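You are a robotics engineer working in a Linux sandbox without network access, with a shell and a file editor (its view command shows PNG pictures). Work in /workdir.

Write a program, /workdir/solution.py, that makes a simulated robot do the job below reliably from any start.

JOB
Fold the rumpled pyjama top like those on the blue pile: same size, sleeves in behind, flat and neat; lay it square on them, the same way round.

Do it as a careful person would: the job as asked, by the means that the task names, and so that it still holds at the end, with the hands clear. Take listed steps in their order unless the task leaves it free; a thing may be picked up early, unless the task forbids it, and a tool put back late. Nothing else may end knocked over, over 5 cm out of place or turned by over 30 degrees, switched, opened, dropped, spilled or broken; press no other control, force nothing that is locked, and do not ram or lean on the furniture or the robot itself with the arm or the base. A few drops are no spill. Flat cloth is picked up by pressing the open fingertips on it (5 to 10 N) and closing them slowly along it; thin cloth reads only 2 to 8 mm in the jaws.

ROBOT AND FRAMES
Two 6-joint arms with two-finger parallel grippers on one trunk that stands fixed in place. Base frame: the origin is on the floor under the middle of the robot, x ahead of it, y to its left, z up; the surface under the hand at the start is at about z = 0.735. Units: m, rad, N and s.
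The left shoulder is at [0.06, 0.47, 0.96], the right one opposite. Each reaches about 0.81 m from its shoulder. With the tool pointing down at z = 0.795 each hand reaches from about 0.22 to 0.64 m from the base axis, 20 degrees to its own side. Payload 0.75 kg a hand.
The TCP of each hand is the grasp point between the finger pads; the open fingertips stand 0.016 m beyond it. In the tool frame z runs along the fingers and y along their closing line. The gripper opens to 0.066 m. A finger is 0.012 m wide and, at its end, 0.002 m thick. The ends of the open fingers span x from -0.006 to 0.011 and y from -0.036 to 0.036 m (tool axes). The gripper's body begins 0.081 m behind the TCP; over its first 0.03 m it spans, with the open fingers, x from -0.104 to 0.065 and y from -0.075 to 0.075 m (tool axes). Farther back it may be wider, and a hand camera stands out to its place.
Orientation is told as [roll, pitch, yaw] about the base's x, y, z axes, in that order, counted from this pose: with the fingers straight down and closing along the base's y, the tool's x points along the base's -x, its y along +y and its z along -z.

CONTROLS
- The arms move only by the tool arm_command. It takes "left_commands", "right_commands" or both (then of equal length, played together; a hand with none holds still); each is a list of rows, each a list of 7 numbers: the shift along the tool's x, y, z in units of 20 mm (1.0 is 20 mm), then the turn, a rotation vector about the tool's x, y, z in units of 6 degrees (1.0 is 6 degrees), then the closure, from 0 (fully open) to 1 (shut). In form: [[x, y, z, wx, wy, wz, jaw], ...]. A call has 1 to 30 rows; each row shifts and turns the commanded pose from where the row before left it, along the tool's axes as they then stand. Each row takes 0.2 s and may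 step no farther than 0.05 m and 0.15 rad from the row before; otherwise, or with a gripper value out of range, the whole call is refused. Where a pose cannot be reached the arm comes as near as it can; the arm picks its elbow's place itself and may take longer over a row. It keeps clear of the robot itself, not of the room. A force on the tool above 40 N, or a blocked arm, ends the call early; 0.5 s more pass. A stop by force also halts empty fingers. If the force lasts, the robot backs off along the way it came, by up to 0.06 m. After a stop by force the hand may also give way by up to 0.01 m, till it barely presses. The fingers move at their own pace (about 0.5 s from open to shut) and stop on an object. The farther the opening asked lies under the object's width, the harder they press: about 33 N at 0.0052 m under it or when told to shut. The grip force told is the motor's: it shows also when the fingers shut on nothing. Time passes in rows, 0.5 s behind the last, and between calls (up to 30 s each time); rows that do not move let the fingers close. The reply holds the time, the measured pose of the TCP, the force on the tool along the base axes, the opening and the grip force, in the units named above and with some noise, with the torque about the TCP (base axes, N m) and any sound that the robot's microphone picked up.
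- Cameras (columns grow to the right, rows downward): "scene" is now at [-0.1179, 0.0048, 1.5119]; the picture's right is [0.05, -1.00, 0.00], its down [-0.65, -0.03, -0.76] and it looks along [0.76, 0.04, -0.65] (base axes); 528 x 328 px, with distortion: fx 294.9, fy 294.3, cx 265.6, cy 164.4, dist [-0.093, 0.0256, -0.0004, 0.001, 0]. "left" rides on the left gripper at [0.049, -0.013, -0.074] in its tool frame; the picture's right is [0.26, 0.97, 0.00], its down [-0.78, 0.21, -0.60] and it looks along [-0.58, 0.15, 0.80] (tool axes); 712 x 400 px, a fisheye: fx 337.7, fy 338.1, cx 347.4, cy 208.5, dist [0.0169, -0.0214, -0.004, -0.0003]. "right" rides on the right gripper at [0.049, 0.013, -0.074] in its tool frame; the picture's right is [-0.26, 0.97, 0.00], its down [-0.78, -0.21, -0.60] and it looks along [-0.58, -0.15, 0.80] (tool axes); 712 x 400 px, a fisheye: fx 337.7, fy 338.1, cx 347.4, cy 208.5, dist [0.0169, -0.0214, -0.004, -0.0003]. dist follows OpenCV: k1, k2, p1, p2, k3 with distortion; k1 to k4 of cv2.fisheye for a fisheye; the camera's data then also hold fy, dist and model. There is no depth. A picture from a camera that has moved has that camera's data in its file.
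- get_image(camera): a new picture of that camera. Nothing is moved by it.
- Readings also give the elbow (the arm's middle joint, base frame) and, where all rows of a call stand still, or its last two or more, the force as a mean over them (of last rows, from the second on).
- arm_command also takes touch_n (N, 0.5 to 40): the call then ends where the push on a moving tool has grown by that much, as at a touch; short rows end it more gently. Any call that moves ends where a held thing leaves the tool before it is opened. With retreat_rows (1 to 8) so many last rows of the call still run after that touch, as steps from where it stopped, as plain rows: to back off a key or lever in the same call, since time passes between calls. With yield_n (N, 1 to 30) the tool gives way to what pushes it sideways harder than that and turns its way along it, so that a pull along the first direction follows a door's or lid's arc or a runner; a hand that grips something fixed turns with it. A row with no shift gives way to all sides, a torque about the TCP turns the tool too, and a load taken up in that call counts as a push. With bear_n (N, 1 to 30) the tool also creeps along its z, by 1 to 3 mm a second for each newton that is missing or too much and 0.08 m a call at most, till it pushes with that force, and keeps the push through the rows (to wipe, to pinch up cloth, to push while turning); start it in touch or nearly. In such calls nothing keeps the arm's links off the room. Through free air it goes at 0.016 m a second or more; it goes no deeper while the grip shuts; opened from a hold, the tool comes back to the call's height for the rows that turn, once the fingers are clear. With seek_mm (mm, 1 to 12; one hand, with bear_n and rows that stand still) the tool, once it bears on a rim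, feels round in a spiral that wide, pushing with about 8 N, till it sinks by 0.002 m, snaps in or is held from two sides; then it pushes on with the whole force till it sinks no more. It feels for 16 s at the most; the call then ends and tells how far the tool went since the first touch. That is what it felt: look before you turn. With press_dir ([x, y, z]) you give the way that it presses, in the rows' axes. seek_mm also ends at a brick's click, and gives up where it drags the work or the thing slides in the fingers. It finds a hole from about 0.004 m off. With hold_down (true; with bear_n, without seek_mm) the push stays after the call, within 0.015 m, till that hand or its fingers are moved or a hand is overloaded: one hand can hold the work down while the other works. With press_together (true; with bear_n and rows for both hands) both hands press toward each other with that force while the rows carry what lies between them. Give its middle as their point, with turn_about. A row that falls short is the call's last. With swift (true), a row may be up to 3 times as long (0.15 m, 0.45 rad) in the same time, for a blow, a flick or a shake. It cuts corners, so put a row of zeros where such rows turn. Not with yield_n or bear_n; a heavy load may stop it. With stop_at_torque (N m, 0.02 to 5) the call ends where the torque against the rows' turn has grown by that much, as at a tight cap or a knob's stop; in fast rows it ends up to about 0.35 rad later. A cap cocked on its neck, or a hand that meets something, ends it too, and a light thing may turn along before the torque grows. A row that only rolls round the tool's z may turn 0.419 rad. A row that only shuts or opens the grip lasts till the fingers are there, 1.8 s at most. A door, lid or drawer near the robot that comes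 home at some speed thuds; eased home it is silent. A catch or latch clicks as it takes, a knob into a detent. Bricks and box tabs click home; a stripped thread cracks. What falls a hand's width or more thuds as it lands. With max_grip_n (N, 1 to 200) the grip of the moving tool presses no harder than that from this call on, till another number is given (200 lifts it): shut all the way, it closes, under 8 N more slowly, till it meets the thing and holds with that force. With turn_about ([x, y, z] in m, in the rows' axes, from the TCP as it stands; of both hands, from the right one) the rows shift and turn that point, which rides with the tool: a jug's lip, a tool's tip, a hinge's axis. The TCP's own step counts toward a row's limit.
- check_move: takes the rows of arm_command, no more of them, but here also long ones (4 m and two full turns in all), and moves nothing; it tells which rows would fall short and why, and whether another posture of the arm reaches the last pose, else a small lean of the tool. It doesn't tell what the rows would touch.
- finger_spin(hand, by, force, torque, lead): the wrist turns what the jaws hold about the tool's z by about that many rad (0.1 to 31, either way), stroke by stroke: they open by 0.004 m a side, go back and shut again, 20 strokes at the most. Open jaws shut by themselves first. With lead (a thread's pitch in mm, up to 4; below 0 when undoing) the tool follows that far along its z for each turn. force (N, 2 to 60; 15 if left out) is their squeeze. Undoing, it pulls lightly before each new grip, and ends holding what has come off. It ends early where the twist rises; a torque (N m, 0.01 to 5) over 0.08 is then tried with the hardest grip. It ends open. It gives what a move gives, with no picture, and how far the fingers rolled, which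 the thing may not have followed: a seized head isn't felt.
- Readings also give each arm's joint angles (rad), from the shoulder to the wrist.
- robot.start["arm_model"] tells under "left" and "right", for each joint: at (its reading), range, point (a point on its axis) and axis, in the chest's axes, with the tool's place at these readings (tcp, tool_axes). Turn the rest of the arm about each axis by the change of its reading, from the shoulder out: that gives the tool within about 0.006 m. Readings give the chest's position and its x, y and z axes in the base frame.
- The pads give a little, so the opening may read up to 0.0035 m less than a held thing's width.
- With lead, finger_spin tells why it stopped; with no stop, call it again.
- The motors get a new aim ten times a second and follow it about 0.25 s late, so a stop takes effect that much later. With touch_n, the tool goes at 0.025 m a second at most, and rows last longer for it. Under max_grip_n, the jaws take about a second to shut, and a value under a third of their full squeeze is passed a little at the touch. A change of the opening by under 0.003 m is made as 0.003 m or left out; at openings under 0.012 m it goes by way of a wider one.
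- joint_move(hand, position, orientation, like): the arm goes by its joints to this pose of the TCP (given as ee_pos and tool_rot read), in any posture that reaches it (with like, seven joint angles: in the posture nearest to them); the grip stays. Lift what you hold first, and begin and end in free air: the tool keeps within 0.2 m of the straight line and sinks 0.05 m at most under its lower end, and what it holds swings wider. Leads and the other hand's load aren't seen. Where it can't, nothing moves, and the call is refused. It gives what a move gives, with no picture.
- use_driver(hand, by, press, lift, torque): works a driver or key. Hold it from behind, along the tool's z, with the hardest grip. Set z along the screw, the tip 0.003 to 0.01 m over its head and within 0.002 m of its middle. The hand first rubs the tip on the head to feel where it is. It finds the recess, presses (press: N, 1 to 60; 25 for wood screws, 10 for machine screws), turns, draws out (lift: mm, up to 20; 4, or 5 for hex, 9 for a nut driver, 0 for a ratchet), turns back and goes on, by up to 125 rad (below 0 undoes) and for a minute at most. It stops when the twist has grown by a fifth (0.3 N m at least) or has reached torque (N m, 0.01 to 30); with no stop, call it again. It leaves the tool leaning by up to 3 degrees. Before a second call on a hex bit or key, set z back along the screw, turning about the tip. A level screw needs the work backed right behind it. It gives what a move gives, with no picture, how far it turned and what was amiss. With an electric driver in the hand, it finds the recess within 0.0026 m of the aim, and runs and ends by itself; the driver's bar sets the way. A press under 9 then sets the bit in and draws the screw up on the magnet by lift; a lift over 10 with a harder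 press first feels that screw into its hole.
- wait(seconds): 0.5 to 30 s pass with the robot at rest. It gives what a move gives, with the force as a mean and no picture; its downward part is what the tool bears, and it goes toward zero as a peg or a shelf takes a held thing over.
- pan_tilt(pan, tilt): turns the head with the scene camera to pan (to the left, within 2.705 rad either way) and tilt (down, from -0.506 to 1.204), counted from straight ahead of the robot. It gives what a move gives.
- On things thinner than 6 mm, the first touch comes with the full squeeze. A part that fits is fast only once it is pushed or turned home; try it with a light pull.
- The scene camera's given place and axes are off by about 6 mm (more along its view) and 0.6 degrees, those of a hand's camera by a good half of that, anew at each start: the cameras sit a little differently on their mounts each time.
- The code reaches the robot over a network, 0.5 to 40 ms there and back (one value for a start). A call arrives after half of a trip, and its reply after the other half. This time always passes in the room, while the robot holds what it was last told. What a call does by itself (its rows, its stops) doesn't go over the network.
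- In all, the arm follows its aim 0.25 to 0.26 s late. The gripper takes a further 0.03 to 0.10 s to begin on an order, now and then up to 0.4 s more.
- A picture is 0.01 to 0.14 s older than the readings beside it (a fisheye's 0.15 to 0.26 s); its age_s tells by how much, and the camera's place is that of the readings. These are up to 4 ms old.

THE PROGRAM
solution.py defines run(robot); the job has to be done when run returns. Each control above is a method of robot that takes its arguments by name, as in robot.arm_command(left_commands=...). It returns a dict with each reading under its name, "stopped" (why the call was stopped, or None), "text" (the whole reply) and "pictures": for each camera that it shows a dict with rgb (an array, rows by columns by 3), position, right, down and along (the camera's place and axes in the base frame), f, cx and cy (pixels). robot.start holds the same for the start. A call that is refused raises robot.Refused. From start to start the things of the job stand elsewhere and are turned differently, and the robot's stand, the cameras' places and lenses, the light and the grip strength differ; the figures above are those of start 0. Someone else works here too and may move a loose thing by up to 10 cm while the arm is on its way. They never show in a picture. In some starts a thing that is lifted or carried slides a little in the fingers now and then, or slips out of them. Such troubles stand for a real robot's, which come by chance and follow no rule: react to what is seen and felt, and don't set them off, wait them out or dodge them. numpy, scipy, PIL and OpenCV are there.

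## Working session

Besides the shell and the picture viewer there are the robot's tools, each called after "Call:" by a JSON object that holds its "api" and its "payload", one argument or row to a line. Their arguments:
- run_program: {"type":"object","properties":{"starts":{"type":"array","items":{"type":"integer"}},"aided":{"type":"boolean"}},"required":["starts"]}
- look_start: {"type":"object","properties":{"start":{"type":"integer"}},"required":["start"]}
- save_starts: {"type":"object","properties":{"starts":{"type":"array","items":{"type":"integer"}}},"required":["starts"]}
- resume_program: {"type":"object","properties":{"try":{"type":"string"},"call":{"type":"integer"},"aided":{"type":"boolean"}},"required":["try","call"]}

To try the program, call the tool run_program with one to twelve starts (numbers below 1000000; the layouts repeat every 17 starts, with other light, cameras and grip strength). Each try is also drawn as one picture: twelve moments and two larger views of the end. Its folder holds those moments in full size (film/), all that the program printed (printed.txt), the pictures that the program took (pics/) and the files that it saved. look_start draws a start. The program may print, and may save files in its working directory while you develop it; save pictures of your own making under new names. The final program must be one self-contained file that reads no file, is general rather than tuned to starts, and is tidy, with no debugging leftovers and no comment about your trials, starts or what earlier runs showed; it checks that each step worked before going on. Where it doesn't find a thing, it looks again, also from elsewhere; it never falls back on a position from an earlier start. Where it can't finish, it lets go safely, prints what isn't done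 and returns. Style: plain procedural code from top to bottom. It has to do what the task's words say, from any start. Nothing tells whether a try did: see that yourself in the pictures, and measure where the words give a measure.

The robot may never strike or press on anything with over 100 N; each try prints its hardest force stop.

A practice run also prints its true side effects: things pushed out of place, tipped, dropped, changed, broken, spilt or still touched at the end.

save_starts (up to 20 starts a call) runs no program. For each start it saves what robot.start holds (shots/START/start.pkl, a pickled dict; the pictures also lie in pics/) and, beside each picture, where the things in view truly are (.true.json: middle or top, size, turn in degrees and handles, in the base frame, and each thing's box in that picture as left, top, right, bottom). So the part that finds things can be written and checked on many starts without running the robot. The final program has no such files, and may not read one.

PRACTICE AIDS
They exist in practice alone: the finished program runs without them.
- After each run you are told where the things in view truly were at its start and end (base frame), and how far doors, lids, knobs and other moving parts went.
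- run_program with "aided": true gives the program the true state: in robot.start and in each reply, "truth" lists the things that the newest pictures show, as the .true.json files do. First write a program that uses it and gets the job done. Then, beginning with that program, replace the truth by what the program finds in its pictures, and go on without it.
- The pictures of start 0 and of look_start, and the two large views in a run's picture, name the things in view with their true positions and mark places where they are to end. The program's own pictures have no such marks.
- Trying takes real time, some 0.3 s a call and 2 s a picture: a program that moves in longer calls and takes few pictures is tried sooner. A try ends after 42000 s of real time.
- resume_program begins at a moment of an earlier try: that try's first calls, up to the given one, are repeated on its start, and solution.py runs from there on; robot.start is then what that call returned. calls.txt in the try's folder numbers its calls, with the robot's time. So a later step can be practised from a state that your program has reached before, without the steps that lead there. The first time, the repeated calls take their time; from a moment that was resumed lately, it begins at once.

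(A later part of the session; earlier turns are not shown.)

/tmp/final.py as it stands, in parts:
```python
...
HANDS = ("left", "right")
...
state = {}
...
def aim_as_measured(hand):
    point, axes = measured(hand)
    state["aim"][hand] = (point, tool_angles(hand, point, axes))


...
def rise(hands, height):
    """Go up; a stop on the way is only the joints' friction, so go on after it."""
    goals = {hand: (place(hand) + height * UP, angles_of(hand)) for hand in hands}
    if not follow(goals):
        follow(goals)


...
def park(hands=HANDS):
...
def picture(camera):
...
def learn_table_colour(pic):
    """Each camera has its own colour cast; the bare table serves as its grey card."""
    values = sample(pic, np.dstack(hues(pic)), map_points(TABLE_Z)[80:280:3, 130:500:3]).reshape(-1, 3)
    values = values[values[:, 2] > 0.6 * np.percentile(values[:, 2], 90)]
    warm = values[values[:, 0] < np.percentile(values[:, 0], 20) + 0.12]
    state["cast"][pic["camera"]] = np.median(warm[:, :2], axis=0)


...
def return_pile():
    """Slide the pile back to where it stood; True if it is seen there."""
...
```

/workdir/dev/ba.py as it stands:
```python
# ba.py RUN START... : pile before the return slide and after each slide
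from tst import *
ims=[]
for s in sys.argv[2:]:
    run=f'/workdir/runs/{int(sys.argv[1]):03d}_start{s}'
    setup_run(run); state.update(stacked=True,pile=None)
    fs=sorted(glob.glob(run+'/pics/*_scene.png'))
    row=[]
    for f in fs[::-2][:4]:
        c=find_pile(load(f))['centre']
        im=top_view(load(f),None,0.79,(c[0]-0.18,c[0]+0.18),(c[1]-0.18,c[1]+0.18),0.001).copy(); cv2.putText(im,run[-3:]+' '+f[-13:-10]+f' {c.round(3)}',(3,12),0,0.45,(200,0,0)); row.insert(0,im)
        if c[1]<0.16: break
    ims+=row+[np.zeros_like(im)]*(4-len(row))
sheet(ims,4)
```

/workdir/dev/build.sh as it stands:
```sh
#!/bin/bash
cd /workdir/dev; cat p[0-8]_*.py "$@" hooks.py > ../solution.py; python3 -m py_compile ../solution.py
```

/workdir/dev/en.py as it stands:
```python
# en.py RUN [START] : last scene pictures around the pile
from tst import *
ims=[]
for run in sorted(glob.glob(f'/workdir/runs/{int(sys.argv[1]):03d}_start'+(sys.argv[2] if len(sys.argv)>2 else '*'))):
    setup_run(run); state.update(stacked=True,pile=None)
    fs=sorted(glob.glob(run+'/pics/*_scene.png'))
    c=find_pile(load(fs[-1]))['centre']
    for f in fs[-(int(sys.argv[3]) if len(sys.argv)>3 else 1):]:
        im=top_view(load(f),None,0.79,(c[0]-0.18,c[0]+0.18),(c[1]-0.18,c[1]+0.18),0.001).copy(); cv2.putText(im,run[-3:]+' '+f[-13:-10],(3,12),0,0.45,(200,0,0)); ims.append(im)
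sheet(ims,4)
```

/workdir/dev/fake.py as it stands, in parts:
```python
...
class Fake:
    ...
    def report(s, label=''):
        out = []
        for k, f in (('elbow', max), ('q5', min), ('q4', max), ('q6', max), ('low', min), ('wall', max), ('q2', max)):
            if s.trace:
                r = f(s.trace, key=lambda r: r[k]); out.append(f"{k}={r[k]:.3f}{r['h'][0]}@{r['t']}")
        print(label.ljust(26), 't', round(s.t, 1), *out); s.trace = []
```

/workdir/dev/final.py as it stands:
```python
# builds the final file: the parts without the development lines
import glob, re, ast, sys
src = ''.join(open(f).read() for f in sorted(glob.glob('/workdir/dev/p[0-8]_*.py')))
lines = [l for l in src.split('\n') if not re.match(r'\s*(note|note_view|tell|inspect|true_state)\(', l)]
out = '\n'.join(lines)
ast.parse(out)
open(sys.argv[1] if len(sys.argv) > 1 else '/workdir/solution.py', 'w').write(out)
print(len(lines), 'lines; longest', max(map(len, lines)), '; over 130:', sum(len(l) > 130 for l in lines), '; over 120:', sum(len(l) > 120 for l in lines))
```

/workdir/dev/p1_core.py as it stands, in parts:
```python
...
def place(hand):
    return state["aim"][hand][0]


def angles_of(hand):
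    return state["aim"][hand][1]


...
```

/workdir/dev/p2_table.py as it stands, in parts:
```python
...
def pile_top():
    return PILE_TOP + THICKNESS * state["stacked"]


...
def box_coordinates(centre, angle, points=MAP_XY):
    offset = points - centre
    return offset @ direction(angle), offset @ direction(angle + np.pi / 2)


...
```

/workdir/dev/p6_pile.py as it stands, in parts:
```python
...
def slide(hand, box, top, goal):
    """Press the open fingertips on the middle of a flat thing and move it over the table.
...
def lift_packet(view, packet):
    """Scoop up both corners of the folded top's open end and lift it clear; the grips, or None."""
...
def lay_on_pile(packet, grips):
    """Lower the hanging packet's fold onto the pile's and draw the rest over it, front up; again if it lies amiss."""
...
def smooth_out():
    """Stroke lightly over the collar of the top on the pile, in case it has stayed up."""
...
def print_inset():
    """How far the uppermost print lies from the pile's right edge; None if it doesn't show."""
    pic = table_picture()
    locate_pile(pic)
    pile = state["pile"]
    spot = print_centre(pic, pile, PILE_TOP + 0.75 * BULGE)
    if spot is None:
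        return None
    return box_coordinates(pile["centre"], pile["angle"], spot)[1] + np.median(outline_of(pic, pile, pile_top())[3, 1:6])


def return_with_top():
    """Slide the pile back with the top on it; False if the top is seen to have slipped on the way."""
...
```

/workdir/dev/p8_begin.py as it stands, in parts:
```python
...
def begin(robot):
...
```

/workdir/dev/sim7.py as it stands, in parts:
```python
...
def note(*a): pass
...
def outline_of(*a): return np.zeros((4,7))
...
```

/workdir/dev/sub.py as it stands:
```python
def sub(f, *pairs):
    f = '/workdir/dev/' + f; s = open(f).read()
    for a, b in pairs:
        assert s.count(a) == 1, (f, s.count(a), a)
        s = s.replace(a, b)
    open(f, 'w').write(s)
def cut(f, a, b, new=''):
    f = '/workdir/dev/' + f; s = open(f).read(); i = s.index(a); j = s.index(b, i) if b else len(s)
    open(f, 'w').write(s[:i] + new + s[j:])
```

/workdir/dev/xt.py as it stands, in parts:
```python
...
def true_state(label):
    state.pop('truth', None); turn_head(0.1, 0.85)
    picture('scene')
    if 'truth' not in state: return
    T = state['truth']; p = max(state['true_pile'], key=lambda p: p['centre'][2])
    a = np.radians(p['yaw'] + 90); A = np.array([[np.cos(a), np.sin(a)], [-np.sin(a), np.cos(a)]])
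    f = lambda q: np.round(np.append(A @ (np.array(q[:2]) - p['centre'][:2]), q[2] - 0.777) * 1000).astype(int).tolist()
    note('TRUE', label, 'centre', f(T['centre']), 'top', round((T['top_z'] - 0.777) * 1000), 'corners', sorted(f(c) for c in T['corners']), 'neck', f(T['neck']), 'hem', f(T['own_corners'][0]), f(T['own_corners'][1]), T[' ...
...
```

```bash
cd /workdir/dev; cat > x20.py <<'EOF'


def run(robot):
    state.update(mount=np.zeros(6))
    state.update(robot=robot, reading=robot.start, aim={}, ways={h: np.full(2, -1.0) for h in HANDS}, jaw={h: 0.0 for h in HANDS},
                 cast={}, edge=0.25, sightings=[], stacked=True, head=(0.1, 0.85), lane=(-0.3, 0.015),
                 pile={'centre': np.array([0.395, 0.1]), 'angle': 0.05}, home={'centre': np.array([0.511, 0.426]), 'angle': -0.3})
    for h in HANDS: aim_as_measured(h)
    rise(['left'], 0.1); park()
    learn_table_colour(picture('scene'))
    true_state('laid')
    note('result', return_with_top())
    note('back', return_pile())
    true_state('end')
EOF
./build.sh xt.py xv.py x20.py; python3 final.py /tmp/final_try.py; cat undef.py | head -20; grep -ln lay_on_pile sim*.py; cat xv.py | head -20
```

```text
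1636 lines; longest 121 ; over 130: 0 ; over 120: 1
import ast, builtins, sys, symtable
src = open(sys.argv[1] if len(sys.argv) > 1 else '/workdir/solution.py').read()
top = symtable.symtable(src, 'x', 'exec'); G = {s.get_name() for s in top.get_symbols() if s.is_assigned() or s.is_imported() or s.is_namespace()}
used = set()
def walk(t):
    for s in t.get_symbols():
        if s.is_referenced() and (s.is_global() or t is top):
            used.add(s.get_name())
            if s.get_name() not in G and not hasattr(builtins, s.get_name()): print('undefined', s.get_name(), 'in', t.get_name())
    for c in t.get_children(): walk(c)
walk(top); print('unused', sorted(G - used - {'run'}))
sim3.py
sim7.py
PATIENCE = 1100; REDO_TIME = 400
```

Call:
{"api": "resume_program", "payload": {
  "try": "053_start196",
  "call": 140,
  "aided": true
}}

```text
start 196: the program ran to its end; ended at 239 s after 4 calls; force stops 0; side effects: pj pile was pushed out of place; picture: runs/063_start196/film.png
truly, at the start (base frame, m): rumpled pyjama top middle [0.492, -0.029, 0.757], its own corners (two of the hem, then the upper outer ends) [[0.437, -0.039, 0.738], [0.498, -0.025, 0.737], [0.509, -0.098, 0.736], [0.478, 0.093, 0.737]], the middle of its top edge [0.545, -0.007, 0.737], 22% lying open; slatted drainer middle [0.32, -0.355, 0.744], turned 0.0 degrees; folded pyjama top middle [0.516, 0.431, 0.766], turned -103.0 degrees
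truly, at the end (base frame, m): rumpled pyjama top middle [0.384, 0.093, 0.789], its own corners (two of the hem, then the upper outer ends) [[0.452, 0.144, 0.782], [0.483, 0.089, 0.787], [0.394, 0.147, 0.781], [0.408, 0.038, 0.791]], the middle of its top edge [0.492, 0.102, 0.785], 26% lying open; pink soap middle [0.32, -0.47, 0.747], turned 0.0 degrees; soap dish middle [0.32, -0.595, 0.75], turned 0.0 degrees; slatted drainer middle [0.32, -0.355, 0.744], turned 0.0 degrees; soap lid middle [0.32, -0.72, 0.759], turned 0.0 degrees
EXC KeyError: 'true_pile'
```

```bash
cd /workdir/dev; sed -i "s/    if 'truth' not in state: return/    if 'truth' not in state or 'true_pile' not in state: return/" xt.py; python3 - <<'EOF'
from sub import *
sub('p6_pile.py', ('''    return box_coordinates(pile["centre"], pile["angle"], spot)[1] + np.median(outline_of(pic, pile, pile_top())[3, 1:6])
''','''    right = np.median(outline_of(pic, pile, pile_top())[3, 1:6])
    return right + box_coordinates(pile["centre"], pile["angle"], spot)[1]
'''))
EOF
./build.sh xt.py xv.py x20.py; cat sim7.py
```

```text
exec(open('/workdir/dev/tst.py').read()); from fake import Fake
def note(*a): pass
def note_view(*a): pass
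def true_state(*a): pass
def inspect(): pass
exec(open('x17.py').read())
def outline_of(*a): return np.zeros((4,7))
def still_there(*a): return True
def find_again(*a): return np.zeros(2)
def add_sighting(*a): pass
def holding(*a): return True
for edge in (0.25,0.30):
  for pa in (-0.15,0.15):
    R=Fake(); begin(R); state.update(edge=edge,lane=(-0.27,0.26),bare=np.zeros((4,7)),pile=dict(centre=np.array([max(edge+0.128,0.39),0.11]),angle=pa)); park(); R.trace=[]
    packet=dict(centre=np.array([edge+0.18,-0.135]),angle=np.pi+0.05,size=np.array([0.232,0.178]))
    a,b=box_coordinates(packet['centre'],packet['angle']); v=dict(mask=(abs(a)<0.116)&(abs(b)<0.089),z=0.743,pic={})
    g=lift_packet(v,packet); R.report('lift'); g['left']['inner']=g['left']['inner']+g['left']['inward']
    print(lay_on_pile(packet,g),place('left'),place('right'),angles_of('right')); R.report('lay'); smooth_out(); R.report('smooth'); pat(); R.report('pat')
```

Call:
{"api": "resume_program", "payload": {
  "try": "053_start196",
  "call": 140,
  "aided": true
}}

```text
start 196: the program ran to its end; ended at 256 s after 15 calls; force stops 0; side effects: none; picture: runs/064_start196/film.png
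truly, at the start (base frame, m): rumpled pyjama top middle [0.492, -0.029, 0.757], its own corners (two of the hem, then the upper outer ends) [[0.437, -0.039, 0.738], [0.498, -0.025, 0.737], [0.509, -0.098, 0.736], [0.478, 0.093, 0.737]], the middle of its top edge [0.545, -0.007, 0.737], 22% lying open; slatted drainer middle [0.32, -0.355, 0.744], turned 0.0 degrees; folded pyjama top middle [0.516, 0.431, 0.766], turned -103.0 degrees
truly, at the end (base frame, m): rumpled pyjama top middle [0.495, 0.444, 0.789], its own corners (two of the hem, then the upper outer ends) [[0.58, 0.46, 0.782], [0.58, 0.396, 0.787], [0.527, 0.488, 0.781], [0.493, 0.384, 0.79]], the middle of its top edge [0.596, 0.405, 0.782], 27% lying open; pink soap middle [0.32, -0.47, 0.747], turned 0.0 degrees; soap dish middle [0.32, -0.595, 0.75], turned 0.0 degrees; slatted drainer middle [0.32, -0.355, 0.744], turned 0.0 degrees; soap lid middle [0.32, -0.72, 0.759], turned 0.0 degrees; folded pyjama top middle [0.504, 0.44, 0.766], turned -109.0 degrees; folded pyjama top middle [0.513, 0.442, 0.745], turned -111.0 degrees
```

```bash
cd /workdir/dev; cut -c1-220 ../runs/064_start196/log.txt; cat > sim8.py <<'EOF'
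exec(open('/workdir/dev/tst.py').read()); from fake import Fake
def note(*a): pass
def note_view(*a): pass
def true_state(*a): pass
def inspect(): pass
def outline_of(*a): return np.zeros((4,7))
def still_there(*a): return True
def find_again(*a): return np.zeros(2)
def add_sighting(*a): pass
def holding(*a): return True
def fold_edge(*a): return 0.125
def print_centre(*a): return np.array([0.34,0.11])
for edge in (0.25,0.30):
  for pa in (-0.15,0.15):
    R=Fake(); begin(R); state.update(print=np.array([0.35,0.11]),edge=edge,lane=(-0.27,0.26),bare=np.zeros((4,7)),pile=dict(centre=np.array([max(edge+0.128,0.39),0.11]),angle=pa)); park(); R.trace=[]
    packet=dict(centre=np.array([edge+0.18,-0.135]),angle=np.pi+0.05,size=np.array([0.232,0.178]))
    a,b=box_coordinates(packet['centre'],packet['angle']); v=dict(mask=(abs(a)<0.116)&(abs(b)<0.089),z=0.743,pic={})
    g=lift_packet(v,packet); R.report('lift')
    print(lay_on_pile(packet,g),place('left'),place('right'),angles_of('right')); R.report('lay'); smooth_out(); R.report('smooth')
    state['stacked']=True; slide('left',state['pile'],pile_top(),dict(centre=np.array([0.55,0.45]),angle=-0.5)); R.report('slide')
EOF
python3 sim8.py 2>&1 | tail -22
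```

```text
 236.6    10   #1 4  l[0.398 0.101 0.92 ] e[ 2. -3.  2.] F[ 2.  0. -7.] w65.7 q4=0.0
 239.4    12   #2 11  l[0.242 0.497 1.027] e[ 2. -3. -3.] F[8. 0. 3.] w65.7 q4=0.0 r[ 0.238 -0.5    1.034] e[-2.  0.  4.] F[ 5. -3.  2.] w64.6 q4=-0.0
 239.4    12   #3 pic ['172_scene'] [[0.452, 0.144, 0.782], [0.483, 0.089, 0.787], [0.394, 0.147, 0.781], [0.408, 0.038, 0.791]] [0.492, 0.102, 0.785] 0.27 pile
 239.4    12   #4 pic ['173_scene'] [[0.452, 0.144, 0.782], [0.483, 0.089, 0.787], [0.394, 0.147, 0.781], [0.408, 0.038, 0.791]] [0.492, 0.102, 0.785] 0.27 pile
 239.4    13   #5 pic ['174_scene'] [[0.452, 0.144, 0.782], [0.483, 0.089, 0.787], [0.394, 0.147, 0.781], [0.408, 0.038, 0.791]] [0.492, 0.102, 0.785] 0.27 pile
 239.4    13 pile {'score': np.float32(1.110285), 'centre': array([0.405, 0.09 ]), 'angle': np.float64(0.15471975511965974)}
 239.4    14 fine {'score': np.float32(1.110285), 'centre': array([0.405, 0.089]), 'angle': np.float64(0.1088361257993457), 'size': array([0.214, 0.178])}
 239.4    15   #6 pic ['175_scene'] [[0.452, 0.144, 0.782], [0.483, 0.089, 0.787], [0.394, 0.147, 0.781], [0.408, 0.038, 0.791]] [0.492, 0.102, 0.785] 0.27 pile
 239.4    15 pile {'score': np.float32(1.1188518), 'centre': array([0.405, 0.09 ]), 'angle': np.float64(0.1611960033591755)}
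 239.4    15 fine {'score': np.float32(1.1188518), 'centre': array([0.405, 0.089]), 'angle': np.float64(0.10138559219458462), 'size': array([0.214, 0.178])}
 243.8    18   #7 13  l[0.406 0.093 0.818] e[-2.  4.  0.] F[ 1. -1.  4.] w65.7 q4=0.0
 243.8    19   #8 pic ['177_scene'] [[0.452, 0.144, 0.782], [0.483, 0.089, 0.787], [0.394, 0.147, 0.781], [0.408, 0.038, 0.791]] [0.492, 0.102, 0.785] 0.26 pile (0.395, 0.095, 0.766, 8.0) (0.406, 0.105, 0.745, 5.0)
 243.8    19 bare 0 1076
 250.4   111   #9 30  l[0.519 0.427 0.801] e[  1. -12. -17.] F[-14.  -8.  21.] w66.0 q4=0.0
 251.7   124   #10 4  l[0.518 0.442 0.897] e[  1.   2. -14.] F[-0. -1. -7.] w65.7 q4=0.0
 251.7   124 < slide (left, {score:1.119, centre:[0.405 0.089], angle:0.101, size:[0.214 0.178]}, 0.790, {centre:[0.511 0.426], angle:-0.300}) -> {centre:[0.512 0.429], angle:-0.383}
 254.1   126   #11 9  l[0.24  0.503 1.017] e[ -0.   3. -13.] F[9. 0. 4.] w65.7 q4=0.0 r[ 0.243 -0.5    1.032] e[3. 0. 2.] F[-7.  2. -7.] w64.6 q4=-0.0
 254.1   126   #12 pic ['181_scene'] [[0.58, 0.46, 0.782], [0.58, 0.396, 0.787], [0.527, 0.488, 0.781], [0.493, 0.384, 0.79]] [0.596, 0.405, 0.782] 0.27 pile (0.504, 0.44, 0.766, -19.0) (0.513, 0.442, 0.745, -21.0)
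 254.1   126 pile {'score': np.float32(1.1043235), 'centre': array([0.515, 0.431]), 'angle': np.float64(-0.40935243279942224)}
 254.1   127 fine {'score': np.float32(1.1043235), 'centre': array([0.517, 0.432]), 'angle': np.float64(-0.412901307206443), 'size': array([0.21, 0.18])}
 254.1   127 < return_pile () -> True
 254.1   127   #13 pic ['182_scene'] [[0.58, 0.46, 0.782], [0.58, 0.396, 0.787], [0.527, 0.488, 0.781], [0.493, 0.384, 0.79]] [0.596, 0.405, 0.782] 0.27 pile (0.504, 0.44, 0.766, -19.0) (0.513, 0.442, 0.745, -21.0)
 254.1   128 pile {'score': np.float32(1.1018604), 'centre': array([0.515, 0.431]), 'angle': np.float64(-0.4652611847662729)}
 254.1   128 fine {'score': np.float32(1.1018604), 'centre': array([0.517, 0.432]), 'angle': np.float64(-0.40925896343364265), 'size': array([0.209, 0.18 ])}
 254.1   128 inset 0.08472580575269001 0.07369550517207073
 254.1   128 result True
 254.1   129   #14 pic ['183_scene'] [[0.58, 0.46, 0.782], [0.58, 0.396, 0.787], [0.527, 0.488, 0.781], [0.493, 0.384, 0.79]] [0.596, 0.405, 0.782] 0.27 pile (0.504, 0.44, 0.766, -19.0) (0.513, 0.442, 0.745, -21.0)
 254.1   129 pile {'score': np.float32(1.0725796), 'centre': array([0.515, 0.431]), 'angle': np.float64(-0.43543890221355763)}
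 254.1   130 fine {'score': np.float32(1.0725796), 'centre': array([0.516, 0.432]), 'angle': np.float64(-0.41296152158328053), 'size': array([0.21, 0.18])}
 254.1   130 < return_pile () -> True
 254.1   130 back True
 254.1   131   #15 pic ['184_scene'] [[0.58, 0.46, 0.782], [0.58, 0.396, 0.787], [0.527, 0.488, 0.781], [0.493, 0.384, 0.79]] [0.596, 0.405, 0.782] 0.27 pile (0.504, 0.44, 0.766, -19.0) (0.513, 0.442, 0.745, -21.0)
 254.1   131 TRUE end centre [-10, 1, 12] top 38 corners [[-100, -94, 12], [-100, 93, 5], [88, -85, 12], [90, 87, 4]] neck [98, -3, 5] hem [65, 44, 5] [86, -17, 10] 0.27
lift                       t 17.3 elbow=0.529l@2.5 q5=0.253r@11.0 q4=0.536r@11.0 q6=2.865l@7.7 low=0.043l@7.7 wall=0.545l@2.5 q2=2.158r@2.5
True [0.556 0.165 0.909] [ 0.526 -0.009  0.908] [ 0.43   0.138 -2.646]
lay                        t 44.2 elbow=0.461l@17.3 q5=0.887l@21.1 q4=0.222l@21.1 q6=2.877r@17.3 low=0.120r@40.3 wall=0.352l@25.1 q2=1.530l@17.3
smooth                     t 60.6 elbow=0.499r@44.2 q5=0.838r@44.2 q4=0.188r@44.2 q6=2.366r@44.2 low=0.152l@52.7 wall=0.315l@48.1 q2=2.195r@44.2
slide                      t 70.1 elbow=0.467l@68.8 q5=0.990l@62.3 q4=0.048l@60.6 q6=0.631l@60.6 low=0.160l@62.3 wall=0.562l@68.8 q2=0.889l@60.6
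lift                       t 17.3 elbow=0.529l@2.5 q5=0.253r@11.0 q4=0.536r@11.0 q6=2.865l@7.7 low=0.043l@7.7 wall=0.545l@2.5 q2=2.158r@2.5
True [0.532 0.212 0.908] [0.555 0.033 0.908] [ 0.768  0.389 -2.423]
lay                        t 44.4 elbow=0.452l@17.3 q5=0.762l@20.9 q4=0.729r@41.2 q6=2.696l@17.3 low=0.051r@41.2 wall=0.369l@43.3 q2=1.500l@17.3
smooth                     t 60.6 elbow=0.494r@44.4 q5=0.627r@44.4 q4=0.725r@44.4 q6=2.144l@48.1 low=0.151l@52.7 wall=0.356l@48.1 q2=2.200r@44.4
slide                      t 70.1 elbow=0.467l@68.8 q5=0.989l@62.3 q4=0.068l@60.6 q6=0.850l@60.6 low=0.160l@62.3 wall=0.562l@68.8 q2=0.890l@60.6
lift                       t 17.3 elbow=0.522l@2.5 q5=0.249r@11.2 q4=0.408l@7.9 q6=2.881l@7.9 low=0.027l@7.9 wall=0.546l@2.5 q2=2.147l@2.5
True [0.594 0.165 0.909] [ 0.564 -0.011  0.907] [ 0.574  0.21  -2.625]
lay                        t 44.8 elbow=0.444l@17.3 q5=0.842l@17.3 q4=0.325r@41.6 q6=2.857r@21.1 low=0.074r@36.7 wall=0.351l@25.1 q2=1.443l@17.3
smooth                     t 61.2 elbow=0.496r@44.8 q5=0.724r@44.8 q4=0.325r@44.8 q6=2.211r@44.8 low=0.143l@58.2 wall=0.320l@48.7 q2=2.206r@44.8
slide                      t 70.7 elbow=0.468l@69.4 q5=1.027l@62.9 q4=0.091l@61.2 q6=0.607l@61.2 low=0.160l@62.9 wall=0.563l@69.4 q2=0.881l@69.4
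lift                       t 17.3 elbow=0.522l@2.5 q5=0.249r@11.2 q4=0.408l@7.9 q6=2.881l@7.9 low=0.027l@7.9 wall=0.546l@2.5 q2=2.147l@2.5
True [0.57  0.212 0.909] [0.593 0.03  0.906] [ 1.118  0.443 -2.517]
lay                        t 44.2 elbow=0.436l@17.3 q5=0.587r@41.0 q4=1.476r@41.0 q6=2.567l@17.3 low=-0.009r@41.0 wall=0.369l@43.1 q2=1.426l@17.3
smooth                     t 60.6 elbow=0.493r@44.2 q5=0.455r@44.2 q4=1.393r@44.2 q6=2.115l@48.1 low=0.109r@44.2 wall=0.355l@48.1 q2=2.207r@44.2
slide                      t 70.1 elbow=0.468l@68.8 q5=1.026l@62.3 q4=0.096l@60.6 q6=0.825l@60.6 low=0.160l@62.3 wall=0.563l@68.8 q2=0.884l@68.8
```

```bash
cd /workdir/dev; python3 final.py; python3 undef.py; mkdir -p old/v23; cp p[0-8]_*.py old/v23/; cp ../solution.py old/v23/final.py.txt; diff old/v22/final.py.txt ../solution.py
```

```text
1637 lines; longest 120 ; over 130: 0 ; over 120: 0
unused []
1236c1236
< FOLD_BACK = 0.108       # from the pile's middle to where a fresh fold should turn into its shade
---
> FOLD_BACK = 0.104       # from the pile's middle to where a fresh fold should turn into its shade
1344,1345c1344,1346
<         shares = np.append(np.zeros(5), np.linspace(0, 1, min(count + 1, 25)))
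<         play({hand: [pose(share, 0.012) for share in shares]}, bear_n=14.0)
---
>         waits, force = (10, 17.0) if state["stacked"] else (5, 14.0)        # the loose top has to take the pile along
>         shares = np.append(np.zeros(waits), np.linspace(0, 1, min(count + 1, 30 - waits)))
>         play({hand: [pose(share, 0.012) for share in shares]}, bear_n=force)
1379d1379
<             state["home"] = None
1413c1413
<     pivot = pile["centre"] + (PILE_SIZE[0] / 2 - SCOOP_DEPTH - 0.004) * direction(pile["angle"])
---
>     pivot = pile["centre"] + (PILE_SIZE[0] / 2 - SCOOP_DEPTH) * direction(pile["angle"])
1435c1435
<         follow(*[over_pile(angle, *step) for step in arc], over_pile(angle, -0.002, 0.024), step=0.025)
---
>         follow(*[over_pile(angle, *step) for step in arc], over_pile(angle, -0.003, 0.033), step=0.025)
1443c1443
<             ahead = (ahead + (spot - state["print"]) @ direction(angle)) / 2
---
>             ahead = (ahead + (spot - state["print"]) @ direction(angle) - 0.003) / 2
1448a1449
>     rise(HANDS, -0.009)
1488a1490,1509
> def print_inset():
>     """How far the uppermost print lies from the pile's right edge; None if it doesn't show."""
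>     pic = table_picture()
>     locate_pile(pic)
>     pile = state["pile"]
>     spot = print_centre(pic, pile, PILE_TOP + 0.75 * BULGE)
>     if spot is None:
>         return None
>     right = np.median(outline_of(pic, pile, pile_top())[3, 1:6])
>     return right + box_coordinates(pile["centre"], pile["angle"], spot)[1]
> 
> 
> def return_with_top():
>     """Slide the pile back with the top on it; False if the top is seen to have slipped on the way."""
>     before = print_inset()
>     return_pile()
>     after = print_inset()
>     return before is None or after is None or after - before < 0.015
> 
> 
1590c1611
<     return angle is not None and stack(angle) and lies_square()
---
>     return angle is not None and stack(angle) and lies_square() and return_with_top()
```

Call:
{"api": "run_program", "payload": {
  "starts": [206,207,209,210,212,213,214,215,216,217,218,219]
}}

```text
start 206: the program ran to its end; ended at 297 s after 166 calls; force stops 0; side effects: none; picture: runs/065_start206/film.png
truly, at the start (base frame, m): rumpled pyjama top middle [0.485, 0.059, 0.757], its own corners (two of the hem, then the upper outer ends) [[0.438, 0.03, 0.738], [0.488, 0.065, 0.737], [0.525, 0.002, 0.736], [0.427, 0.168, 0.737]], the middle of its top edge [0.526, 0.1, 0.737], 22% lying open; slatted drainer middle [0.32, -0.355, 0.744], turned 0.0 degrees; folded pyjama top middle [0.451, 0.435, 0.766], turned -120.0 degrees; folded pyjama top middle [0.459, 0.438, 0.745], turned -123.0 degrees
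truly, at the end (base frame, m): rumpled pyjama top middle [0.423, 0.434, 0.791], its own corners (two of the hem, then the upper outer ends) [[0.524, 0.444, 0.783], [0.485, 0.35, 0.785], [0.452, 0.48, 0.783], [0.43, 0.379, 0.796]], the middle of its top edge [0.511, 0.377, 0.781], 26% lying open; pink soap middle [0.32, -0.47, 0.747], turned 0.0 degrees; soap dish middle [0.32, -0.595, 0.75], turned 0.0 degrees; folded pyjama top middle [0.425, 0.424, 0.766], turned -115.0 degrees; slatted drainer middle [0.32, -0.355, 0.744], turned 0.0 degrees; folded pyjama top middle [0.433, 0.428, 0.745], turned -118.0 degrees; soap lid middle [0.32, -0.72, 0.759], turned 0.0 degrees

start 207: the program ran to its end; ended at 825 s after 529 calls; force stops 0; side effects: none; picture: runs/065_start207/film.png
truly, at the start (base frame, m): rumpled pyjama top middle [0.435, 0.043, 0.757], its own corners (two of the hem, then the upper outer ends) [[0.379, 0.04, 0.738], [0.441, 0.047, 0.737], [0.442, -0.027, 0.736], [0.436, 0.166, 0.737]], the middle of its top edge [0.49, 0.059, 0.737], 22% lying open; folded pyjama top middle [0.432, 0.344, 0.766], turned -86.0 degrees; folded pyjama top middle [0.444, 0.35, 0.745], turned -89.0 degrees; slatted drainer middle [0.32, -0.355, 0.744], turned 0.0 degrees; pink soap middle [0.32, -0.47, 0.747], turned 0.0 degrees
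truly, at the end (base frame, m): rumpled pyjama top middle [0.425, 0.345, 0.791], its own corners (two of the hem, then the upper outer ends) [[0.499, 0.408, 0.785], [0.539, 0.334, 0.79], [0.424, 0.422, 0.791], [0.45, 0.282, 0.799]], the middle of its top edge [0.528, 0.352, 0.793], 24% lying open; pink soap middle [0.32, -0.47, 0.747], turned 0.0 degrees; soap dish middle [0.32, -0.595, 0.75], turned 0.0 degrees; slatted drainer middle [0.32, -0.355, 0.744], turned 0.0 degrees; folded pyjama top middle [0.43, 0.349, 0.766], turned -80.0 degrees; folded pyjama top middle [0.441, 0.361, 0.745], turned -82.0 degrees; soap lid middle [0.32, -0.72, 0.759], turned 0.0 degrees

start 209: the program ran to its end; ended at 268 s after 153 calls; force stops 0; side effects: none; picture: runs/065_start209/film.png
truly, at the start (base frame, m): rumpled pyjama top middle [0.477, 0.055, 0.757], its own corners (two of the hem, then the upper outer ends) [[0.44, 0.014, 0.738], [0.478, 0.062, 0.737], [0.531, 0.012, 0.736], [0.39, 0.143, 0.737]], the middle of its top edge [0.505, 0.106, 0.737], 22% lying open; slatted drainer middle [0.32, -0.355, 0.744], turned 0.0 degrees; folded pyjama top middle [0.475, 0.272, 0.766], turned -67.0 degrees; folded pyjama top middle [0.482, 0.28, 0.745], turned -70.0 degrees; pink soap middle [0.32, -0.47, 0.747], turned 0.0 degrees
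truly, at the end (base frame, m): rumpled pyjama top middle [0.464, 0.259, 0.79], its own corners (two of the hem, then the upper outer ends) [[0.534, 0.32, 0.796], [0.571, 0.261, 0.793], [0.457, 0.305, 0.782], [0.492, 0.23, 0.794]], the middle of its top edge [0.559, 0.29, 0.797], 26% lying open; pink soap middle [0.32, -0.47, 0.747], turned 0.0 degrees; soap dish middle [0.32, -0.595, 0.75], turned 0.0 degrees; slatted drainer middle [0.32, -0.355, 0.744], turned 0.0 degrees; soap lid middle [0.32, -0.72, 0.759], turned 0.0 degrees; folded pyjama top middle [0.482, 0.265, 0.766], turned -65.0 degrees; folded pyjama top middle [0.489, 0.271, 0.745], turned -68.0 degrees

start 210: the program ran to its end; ended at 1084 s after 640 calls; force stops 2, the hardest at 52 N; side effects: none; picture: runs/065_start210/film.png
truly, at the start (base frame, m): rumpled pyjama top middle [0.449, 0.0, 0.757], its own corners (two of the hem, then the upper outer ends) [[0.399, -0.024, 0.738], [0.453, 0.006, 0.737], [0.483, -0.061, 0.736], [0.403, 0.114, 0.737]], the middle of its top edge [0.494, 0.036, 0.737], 22% lying open; slatted drainer middle [0.32, -0.355, 0.744], turned 0.0 degrees; pink soap middle [0.32, -0.47, 0.747], turned 0.0 degrees
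truly, at the end (base frame, m): rumpled pyjama top middle [0.505, 0.377, 0.789], its own corners (two of the hem, then the upper outer ends) [[0.586, 0.392, 0.79], [0.59, 0.302, 0.793], [0.511, 0.419, 0.782], [0.515, 0.333, 0.791]], the middle of its top edge [0.6, 0.358, 0.778], 27% lying open; pink soap middle [0.32, -0.47, 0.747], turned 0.0 degrees; soap dish middle [0.32, -0.595, 0.75], turned 0.0 degrees; slatted drainer middle [0.32, -0.355, 0.744], turned 0.0 degrees; soap lid middle [0.32, -0.72, 0.759], turned 0.0 degrees; folded pyjama top middle [0.511, 0.376, 0.766], turned -101.0 degrees; folded pyjama top middle [0.52, 0.374, 0.745], turned -103.0 degrees

start 212: the program ran to its end; ended at 237 s after 139 calls; force stops 0; side effects: none; picture: runs/065_start212/film.png
truly, at the start (base frame, m): rumpled pyjama top middle [0.477, 0.047, 0.757], its own corners (two of the hem, then the upper outer ends) [[0.439, 0.007, 0.738], [0.479, 0.054, 0.737], [0.531, 0.002, 0.736], [0.394, 0.137, 0.736]], the middle of its top edge [0.507, 0.097, 0.737], 22% lying open; slatted drainer middle [0.32, -0.355, 0.744], turned 0.0 degrees; folded pyjama top middle [0.456, 0.407, 0.766], turned -90.0 degrees; folded pyjama top middle [0.466, 0.41, 0.745], turned -92.0 degrees; pink soap middle [0.32, -0.47, 0.747], turned 0.0 degrees
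truly, at the end (base frame, m): rumpled pyjama top middle [0.446, 0.417, 0.791], its own corners (two of the hem, then the upper outer ends) [[0.535, 0.43, 0.784], [0.536, 0.383, 0.787], [0.442, 0.444, 0.782], [0.461, 0.351, 0.797]], the middle of its top edge [0.549, 0.406, 0.795], 25% lying open; pink soap middle [0.32, -0.47, 0.747], turned 0.0 degrees; soap dish middle [0.32, -0.595, 0.75], turned 0.0 degrees; slatted drainer middle [0.32, -0.355, 0.744], turned 0.0 degrees; folded pyjama top middle [0.455, 0.408, 0.766], turned -90.0 degrees; soap lid middle [0.32, -0.72, 0.759], turned 0.0 degrees; folded pyjama top middle [0.465, 0.41, 0.745], turned -93.0 degrees

start 213: the program ran to its end; ended at 309 s after 167 calls; force stops 0; side effects: none; picture: runs/065_start213/film.png
truly, at the start (base frame, m): rumpled pyjama top middle [0.492, -0.029, 0.757], its own corners (two of the hem, then the upper outer ends) [[0.437, -0.039, 0.738], [0.498, -0.025, 0.737], [0.509, -0.098, 0.736], [0.478, 0.093, 0.737]], the middle of its top edge [0.545, -0.007, 0.737], 22% lying open; slatted drainer middle [0.32, -0.355, 0.744], turned 0.0 degrees; pink soap middle [0.32, -0.47, 0.747], turned 0.0 degrees; folded pyjama top middle [0.516, 0.431, 0.766], turned -103.0 degrees
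truly, at the end (base frame, m): rumpled pyjama top middle [0.502, 0.428, 0.789], its own corners (two of the hem, then the upper outer ends) [[0.588, 0.43, 0.791], [0.571, 0.37, 0.785], [0.542, 0.448, 0.782], [0.502, 0.384, 0.791]], the middle of its top edge [0.611, 0.404, 0.778], 27% lying open; pink soap middle [0.32, -0.47, 0.747], turned 0.0 degrees; soap dish middle [0.32, -0.595, 0.75], turned 0.0 degrees; slatted drainer middle [0.32, -0.355, 0.744], turned 0.0 degrees; soap lid middle [0.32, -0.72, 0.759], turned 0.0 degrees; folded pyjama top middle [0.509, 0.425, 0.766], turned -108.0 degrees; folded pyjama top middle [0.519, 0.427, 0.745], turned -110.0 degrees

start 214: the program ran to its end; ended at 284 s after 162 calls; force stops 2, the hardest at 40 N; side effects: none; picture: runs/065_start214/film.png
truly, at the start (base frame, m): rumpled pyjama top middle [0.475, -0.005, 0.757], its own corners (two of the hem, then the upper outer ends) [[0.427, -0.033, 0.738], [0.478, 0.001, 0.737], [0.514, -0.063, 0.736], [0.42, 0.105, 0.736]], the middle of its top edge [0.517, 0.035, 0.737], 22% lying open; folded pyjama top middle [0.478, 0.344, 0.766], turned -59.0 degrees; folded pyjama top middle [0.484, 0.349, 0.745], turned -61.0 degrees; slatted drainer middle [0.32, -0.355, 0.744], turned 0.0 degrees
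truly, at the end (base frame, m): rumpled pyjama top middle [0.474, 0.34, 0.789], its own corners (two of the hem, then the upper outer ends) [[0.501, 0.428, 0.782], [0.599, 0.328, 0.797], [0.437, 0.363, 0.784], [0.517, 0.307, 0.794]], the middle of its top edge [0.573, 0.385, 0.789], 28% lying open; pink soap middle [0.32, -0.47, 0.747], turned 0.0 degrees; soap dish middle [0.32, -0.595, 0.75], turned 0.0 degrees; slatted drainer middle [0.32, -0.355, 0.744], turned 0.0 degrees; soap lid middle [0.32, -0.72, 0.759], turned 0.0 degrees; folded pyjama top middle [0.479, 0.35, 0.766], turned -56.0 degrees; folded pyjama top middle [0.483, 0.355, 0.745], turned -58.0 degrees

start 215: the program ran to its end; ended at 298 s after 171 calls; force stops 0; side effects: none; picture: runs/065_start215/film.png
truly, at the start (base frame, m): rumpled pyjama top middle [0.442, -0.031, 0.757], its own corners (two of the hem, then the upper outer ends) [[0.389, -0.048, 0.738], [0.447, -0.026, 0.737], [0.466, -0.097, 0.736], [0.414, 0.089, 0.737]], the middle of its top edge [0.493, -0.003, 0.737], 22% lying open; folded pyjama top middle [0.459, 0.335, 0.766], turned -96.0 degrees; folded pyjama top middle [0.469, 0.333, 0.745], turned -98.0 degrees; slatted drainer middle [0.32, -0.355, 0.744], turned 0.0 degrees; pink soap middle [0.32, -0.47, 0.747], turned 0.0 degrees
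truly, at the end (base frame, m): rumpled pyjama top middle [0.435, 0.348, 0.793], its own corners (two of the hem, then the upper outer ends) [[0.529, 0.338, 0.778], [0.402, 0.436, 0.756], [0.449, 0.345, 0.778], [0.437, 0.284, 0.785]], the middle of its top edge [0.55, 0.321, 0.778], 26% lying open; pink soap middle [0.32, -0.47, 0.747], turned 0.0 degrees; soap dish middle [0.32, -0.595, 0.75], turned 0.0 degrees; slatted drainer middle [0.32, -0.355, 0.744], turned 0.0 degrees; soap lid middle [0.32, -0.72, 0.759], turned 0.0 degrees; folded pyjama top middle [0.459, 0.332, 0.766], turned -98.0 degrees; folded pyjama top middle [0.468, 0.329, 0.745], turned -100.0 degrees

start 216: the program ran to its end; ended at 319 s after 176 calls; force stops 0; side effects: none; picture: runs/065_start216/film.png
truly, at the start (base frame, m): rumpled pyjama top middle [0.452, -0.024, 0.757], its own corners (two of the hem, then the upper outer ends) [[0.404, -0.053, 0.738], [0.455, -0.018, 0.737], [0.492, -0.082, 0.736], [0.395, 0.085, 0.736]], the middle of its top edge [0.493, 0.016, 0.737], 22% lying open; folded pyjama top middle [0.489, 0.314, 0.766], turned -116.0 degrees; folded pyjama top middle [0.497, 0.318, 0.745], turned -119.0 degrees; slatted drainer middle [0.32, -0.355, 0.744], turned 0.0 degrees
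truly, at the end (base frame, m): rumpled pyjama top middle [0.469, 0.325, 0.792], its own corners (two of the hem, then the upper outer ends) [[0.557, 0.333, 0.788], [0.534, 0.27, 0.786], [0.509, 0.374, 0.783], [0.463, 0.271, 0.795]], the middle of its top edge [0.555, 0.268, 0.789], 24% lying open; pink soap middle [0.32, -0.47, 0.747], turned 0.0 degrees; soap dish middle [0.32, -0.595, 0.75], turned 0.0 degrees; slatted drainer middle [0.32, -0.355, 0.744], turned 0.0 degrees; soap lid middle [0.32, -0.72, 0.759], turned 0.0 degrees; folded pyjama top middle [0.49, 0.323, 0.766], turned -122.0 degrees; folded pyjama top middle [0.498, 0.325, 0.745], turned -124.0 degrees

start 217: the program ran to its end; ended at 258 s after 146 calls; force stops 0; side effects: none; picture: runs/065_start217/film.png
truly, at the start (base frame, m): rumpled pyjama top middle [0.511, -0.015, 0.757], its own corners (two of the hem, then the upper outer ends) [[0.463, -0.043, 0.738], [0.514, -0.009, 0.737], [0.55, -0.073, 0.736], [0.455, 0.095, 0.737]], the middle of its top edge [0.553, 0.025, 0.737], 22% lying open; folded pyjama top middle [0.583, 0.31, 0.766], turned -58.0 degrees; folded pyjama top middle [0.588, 0.315, 0.745], turned -60.0 degrees; slatted drainer middle [0.32, -0.355, 0.744], turned 0.0 degrees
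truly, at the end (base frame, m): rumpled pyjama top middle [0.59, 0.291, 0.79], its own corners (two of the hem, then the upper outer ends) [[0.645, 0.389, 0.79], [0.683, 0.325, 0.785], [0.581, 0.344, 0.784], [0.645, 0.26, 0.792]], the middle of its top edge [0.685, 0.337, 0.782], 26% lying open; pink soap middle [0.32, -0.47, 0.747], turned 0.0 degrees; soap dish middle [0.32, -0.595, 0.75], turned 0.0 degrees; slatted drainer middle [0.32, -0.355, 0.744], turned 0.0 degrees; soap lid middle [0.32, -0.72, 0.759], turned 0.0 degrees

start 218: the program ran to its end; ended at 262 s after 142 calls; force stops 0; side effects: none; picture: runs/065_start218/film.png
truly, at the start (base frame, m): rumpled pyjama top middle [0.478, -0.007, 0.757], its own corners (two of the hem, then the upper outer ends) [[0.424, -0.022, 0.738], [0.483, -0.002, 0.737], [0.5, -0.074, 0.736], [0.454, 0.114, 0.737]], the middle of its top edge [0.529, 0.019, 0.737], 22% lying open; slatted drainer middle [0.32, -0.355, 0.744], turned 0.0 degrees; folded pyjama top middle [0.562, 0.396, 0.766], turned -83.0 degrees; folded pyjama top middle [0.574, 0.405, 0.745], turned -86.0 degrees
truly, at the end (base frame, m): rumpled pyjama top middle [0.549, 0.385, 0.79], its own corners (two of the hem, then the upper outer ends) [[0.626, 0.436, 0.783], [0.649, 0.381, 0.788], [0.558, 0.436, 0.782], [0.588, 0.332, 0.797]], the middle of its top edge [0.652, 0.4, 0.787], 25% lying open; pink soap middle [0.32, -0.47, 0.747], turned 0.0 degrees; soap dish middle [0.32, -0.595, 0.75], turned 0.0 degrees; slatted drainer middle [0.32, -0.355, 0.744], turned 0.0 degrees; soap lid middle [0.32, -0.72, 0.759], turned 0.0 degrees; folded pyjama top middle [0.567, 0.386, 0.766], turned -80.0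 degrees; folded pyjama top middle [0.577, 0.398, 0.745], turned -82.0 degrees

start 219: the program ran to its end; ended at 931 s after 535 calls; force stops 0; side effects: none; picture: runs/065_start219/film.png
truly, at the start (base frame, m): rumpled pyjama top middle [0.449, -0.022, 0.757], its own corners (two of the hem, then the upper outer ends) [[0.395, -0.034, 0.738], [0.455, -0.018, 0.737], [0.468, -0.09, 0.736], [0.431, 0.099, 0.737]], the middle of its top edge [0.502, 0.002, 0.737], 22% lying open; slatted drainer middle [0.32, -0.355, 0.744], turned 0.0 degrees; folded pyjama top middle [0.577, 0.291, 0.766], turned -109.0 degrees; folded pyjama top middle [0.586, 0.293, 0.745], turned -112.0 degrees; pink soap middle [0.32, -0.47, 0.747], turned 0.0 degrees
truly, at the end (base frame, m): rumpled pyjama top middle [0.572, 0.289, 0.79], its own corners (two of the hem, then the upper outer ends) [[0.652, 0.293, 0.784], [0.631, 0.221, 0.786], [0.628, 0.335, 0.787], [0.586, 0.224, 0.791]], the middle of its top edge [0.665, 0.237, 0.778], 26% lying open; pink soap middle [0.32, -0.47, 0.747], turned 0.0 degrees; soap dish middle [0.32, -0.595, 0.75], turned 0.0 degrees; slatted drainer middle [0.32, -0.355, 0.744], turned 0.0 degrees; soap lid middle [0.32, -0.72, 0.759], turned 0.0 degrees
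```

```bash
cd /workdir/dev; cat > truth65.py <<'EOF'
import numpy as np
T={206:([.423,.434],[.524,.444],[.485,.35],[.511,.377],[.425,.424],-115),
207:([.425,.345],[.499,.408],[.539,.334],[.528,.352],[.43,.349],-80),
209:([.464,.259],[.534,.32],[.571,.261],[.559,.29],[.482,.265],-65),
210:([.505,.377],[.586,.392],[.59,.302],[.6,.358],[.511,.376],-101),
212:([.446,.417],[.535,.43],[.536,.383],[.549,.406],[.455,.408],-90),
213:([.502,.428],[.588,.43],[.571,.37],[.611,.404],[.509,.425],-108),
214:([.474,.34],[.501,.428],[.599,.328],[.573,.385],[.479,.35],-56),
215:([.435,.348],[.529,.338],[.402,.436],[.55,.321],[.459,.332],-98),
216:([.469,.325],[.557,.333],[.534,.27],[.555,.268],[.49,.323],-122),
218:([.549,.385],[.626,.436],[.649,.381],[.652,.4],[.567,.386],-80)}
def rel(s):
    c,h0,h1,n,p,y=T[s]; a=np.radians(y+90); A=np.array([[np.cos(a),np.sin(a)],[-np.sin(a),np.cos(a)]])
    return [np.round(A@(np.array(q)-p)*1000).astype(int) for q in (c,n,h0,h1)]
if __name__=='__main__':
    for s in T: print(s,*rel(s))
EOF
python3 truth65.py; tail -n 5 ../runs/065_*/printed.txt; python3 en.py 65
```

```text
206 [-6  8] [98 -6] [81 60] [ 86 -42]
207 [-6 -3] [ 97 -14] [78 46] [105 -34]
209 [-19   2] [ 80 -10] [70 28] [ 79 -41]
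210 [-6  0] [91 -1] [71 30] [ 92 -58]
212 [-9  9] [94 -2] [80 22] [ 81 -25]
213 [-8  1] [103  12] [74 29] [ 76 -33]
214 [-10  -5] [ 98 -24] [62 52] [ 87 -85]
215 [-26  13] [92  2] [68 16] [-71  95]
216 [-19  -9] [ 84 -12] [52 44] [ 65 -22]
218 [-18   2] [86 -1] [67 39] [ 80 -19]
==> ../runs/065_start206/printed.txt <==

==> ../runs/065_start207/printed.txt <==

==> ../runs/065_start209/printed.txt <==

==> ../runs/065_start210/printed.txt <==

==> ../runs/065_start212/printed.txt <==

==> ../runs/065_start213/printed.txt <==

==> ../runs/065_start214/printed.txt <==

==> ../runs/065_start215/printed.txt <==

==> ../runs/065_start216/printed.txt <==

==> ../runs/065_start217/printed.txt <==

==> ../runs/065_start218/printed.txt <==

==> ../runs/065_start219/printed.txt <==
(1083, 1444, 3)
```

View /workdir/pics/a.png

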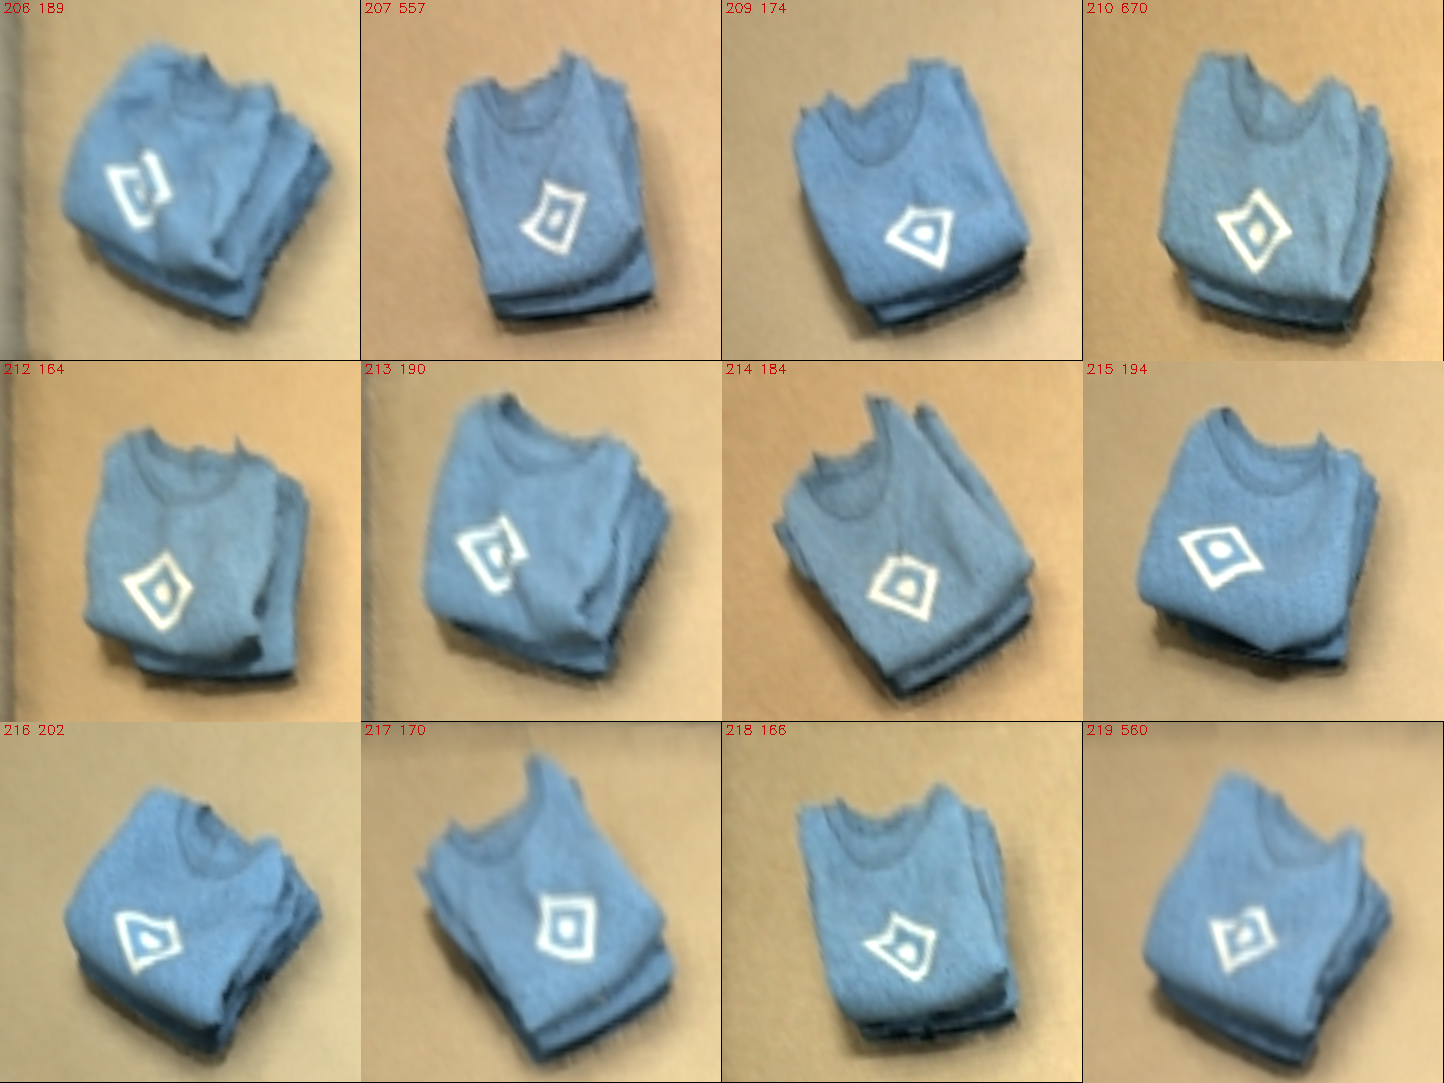

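```bash
cd /workdir/dev; python3 ba.py 65 206 213 215 214
```

```text
(1444, 1444, 3)
```

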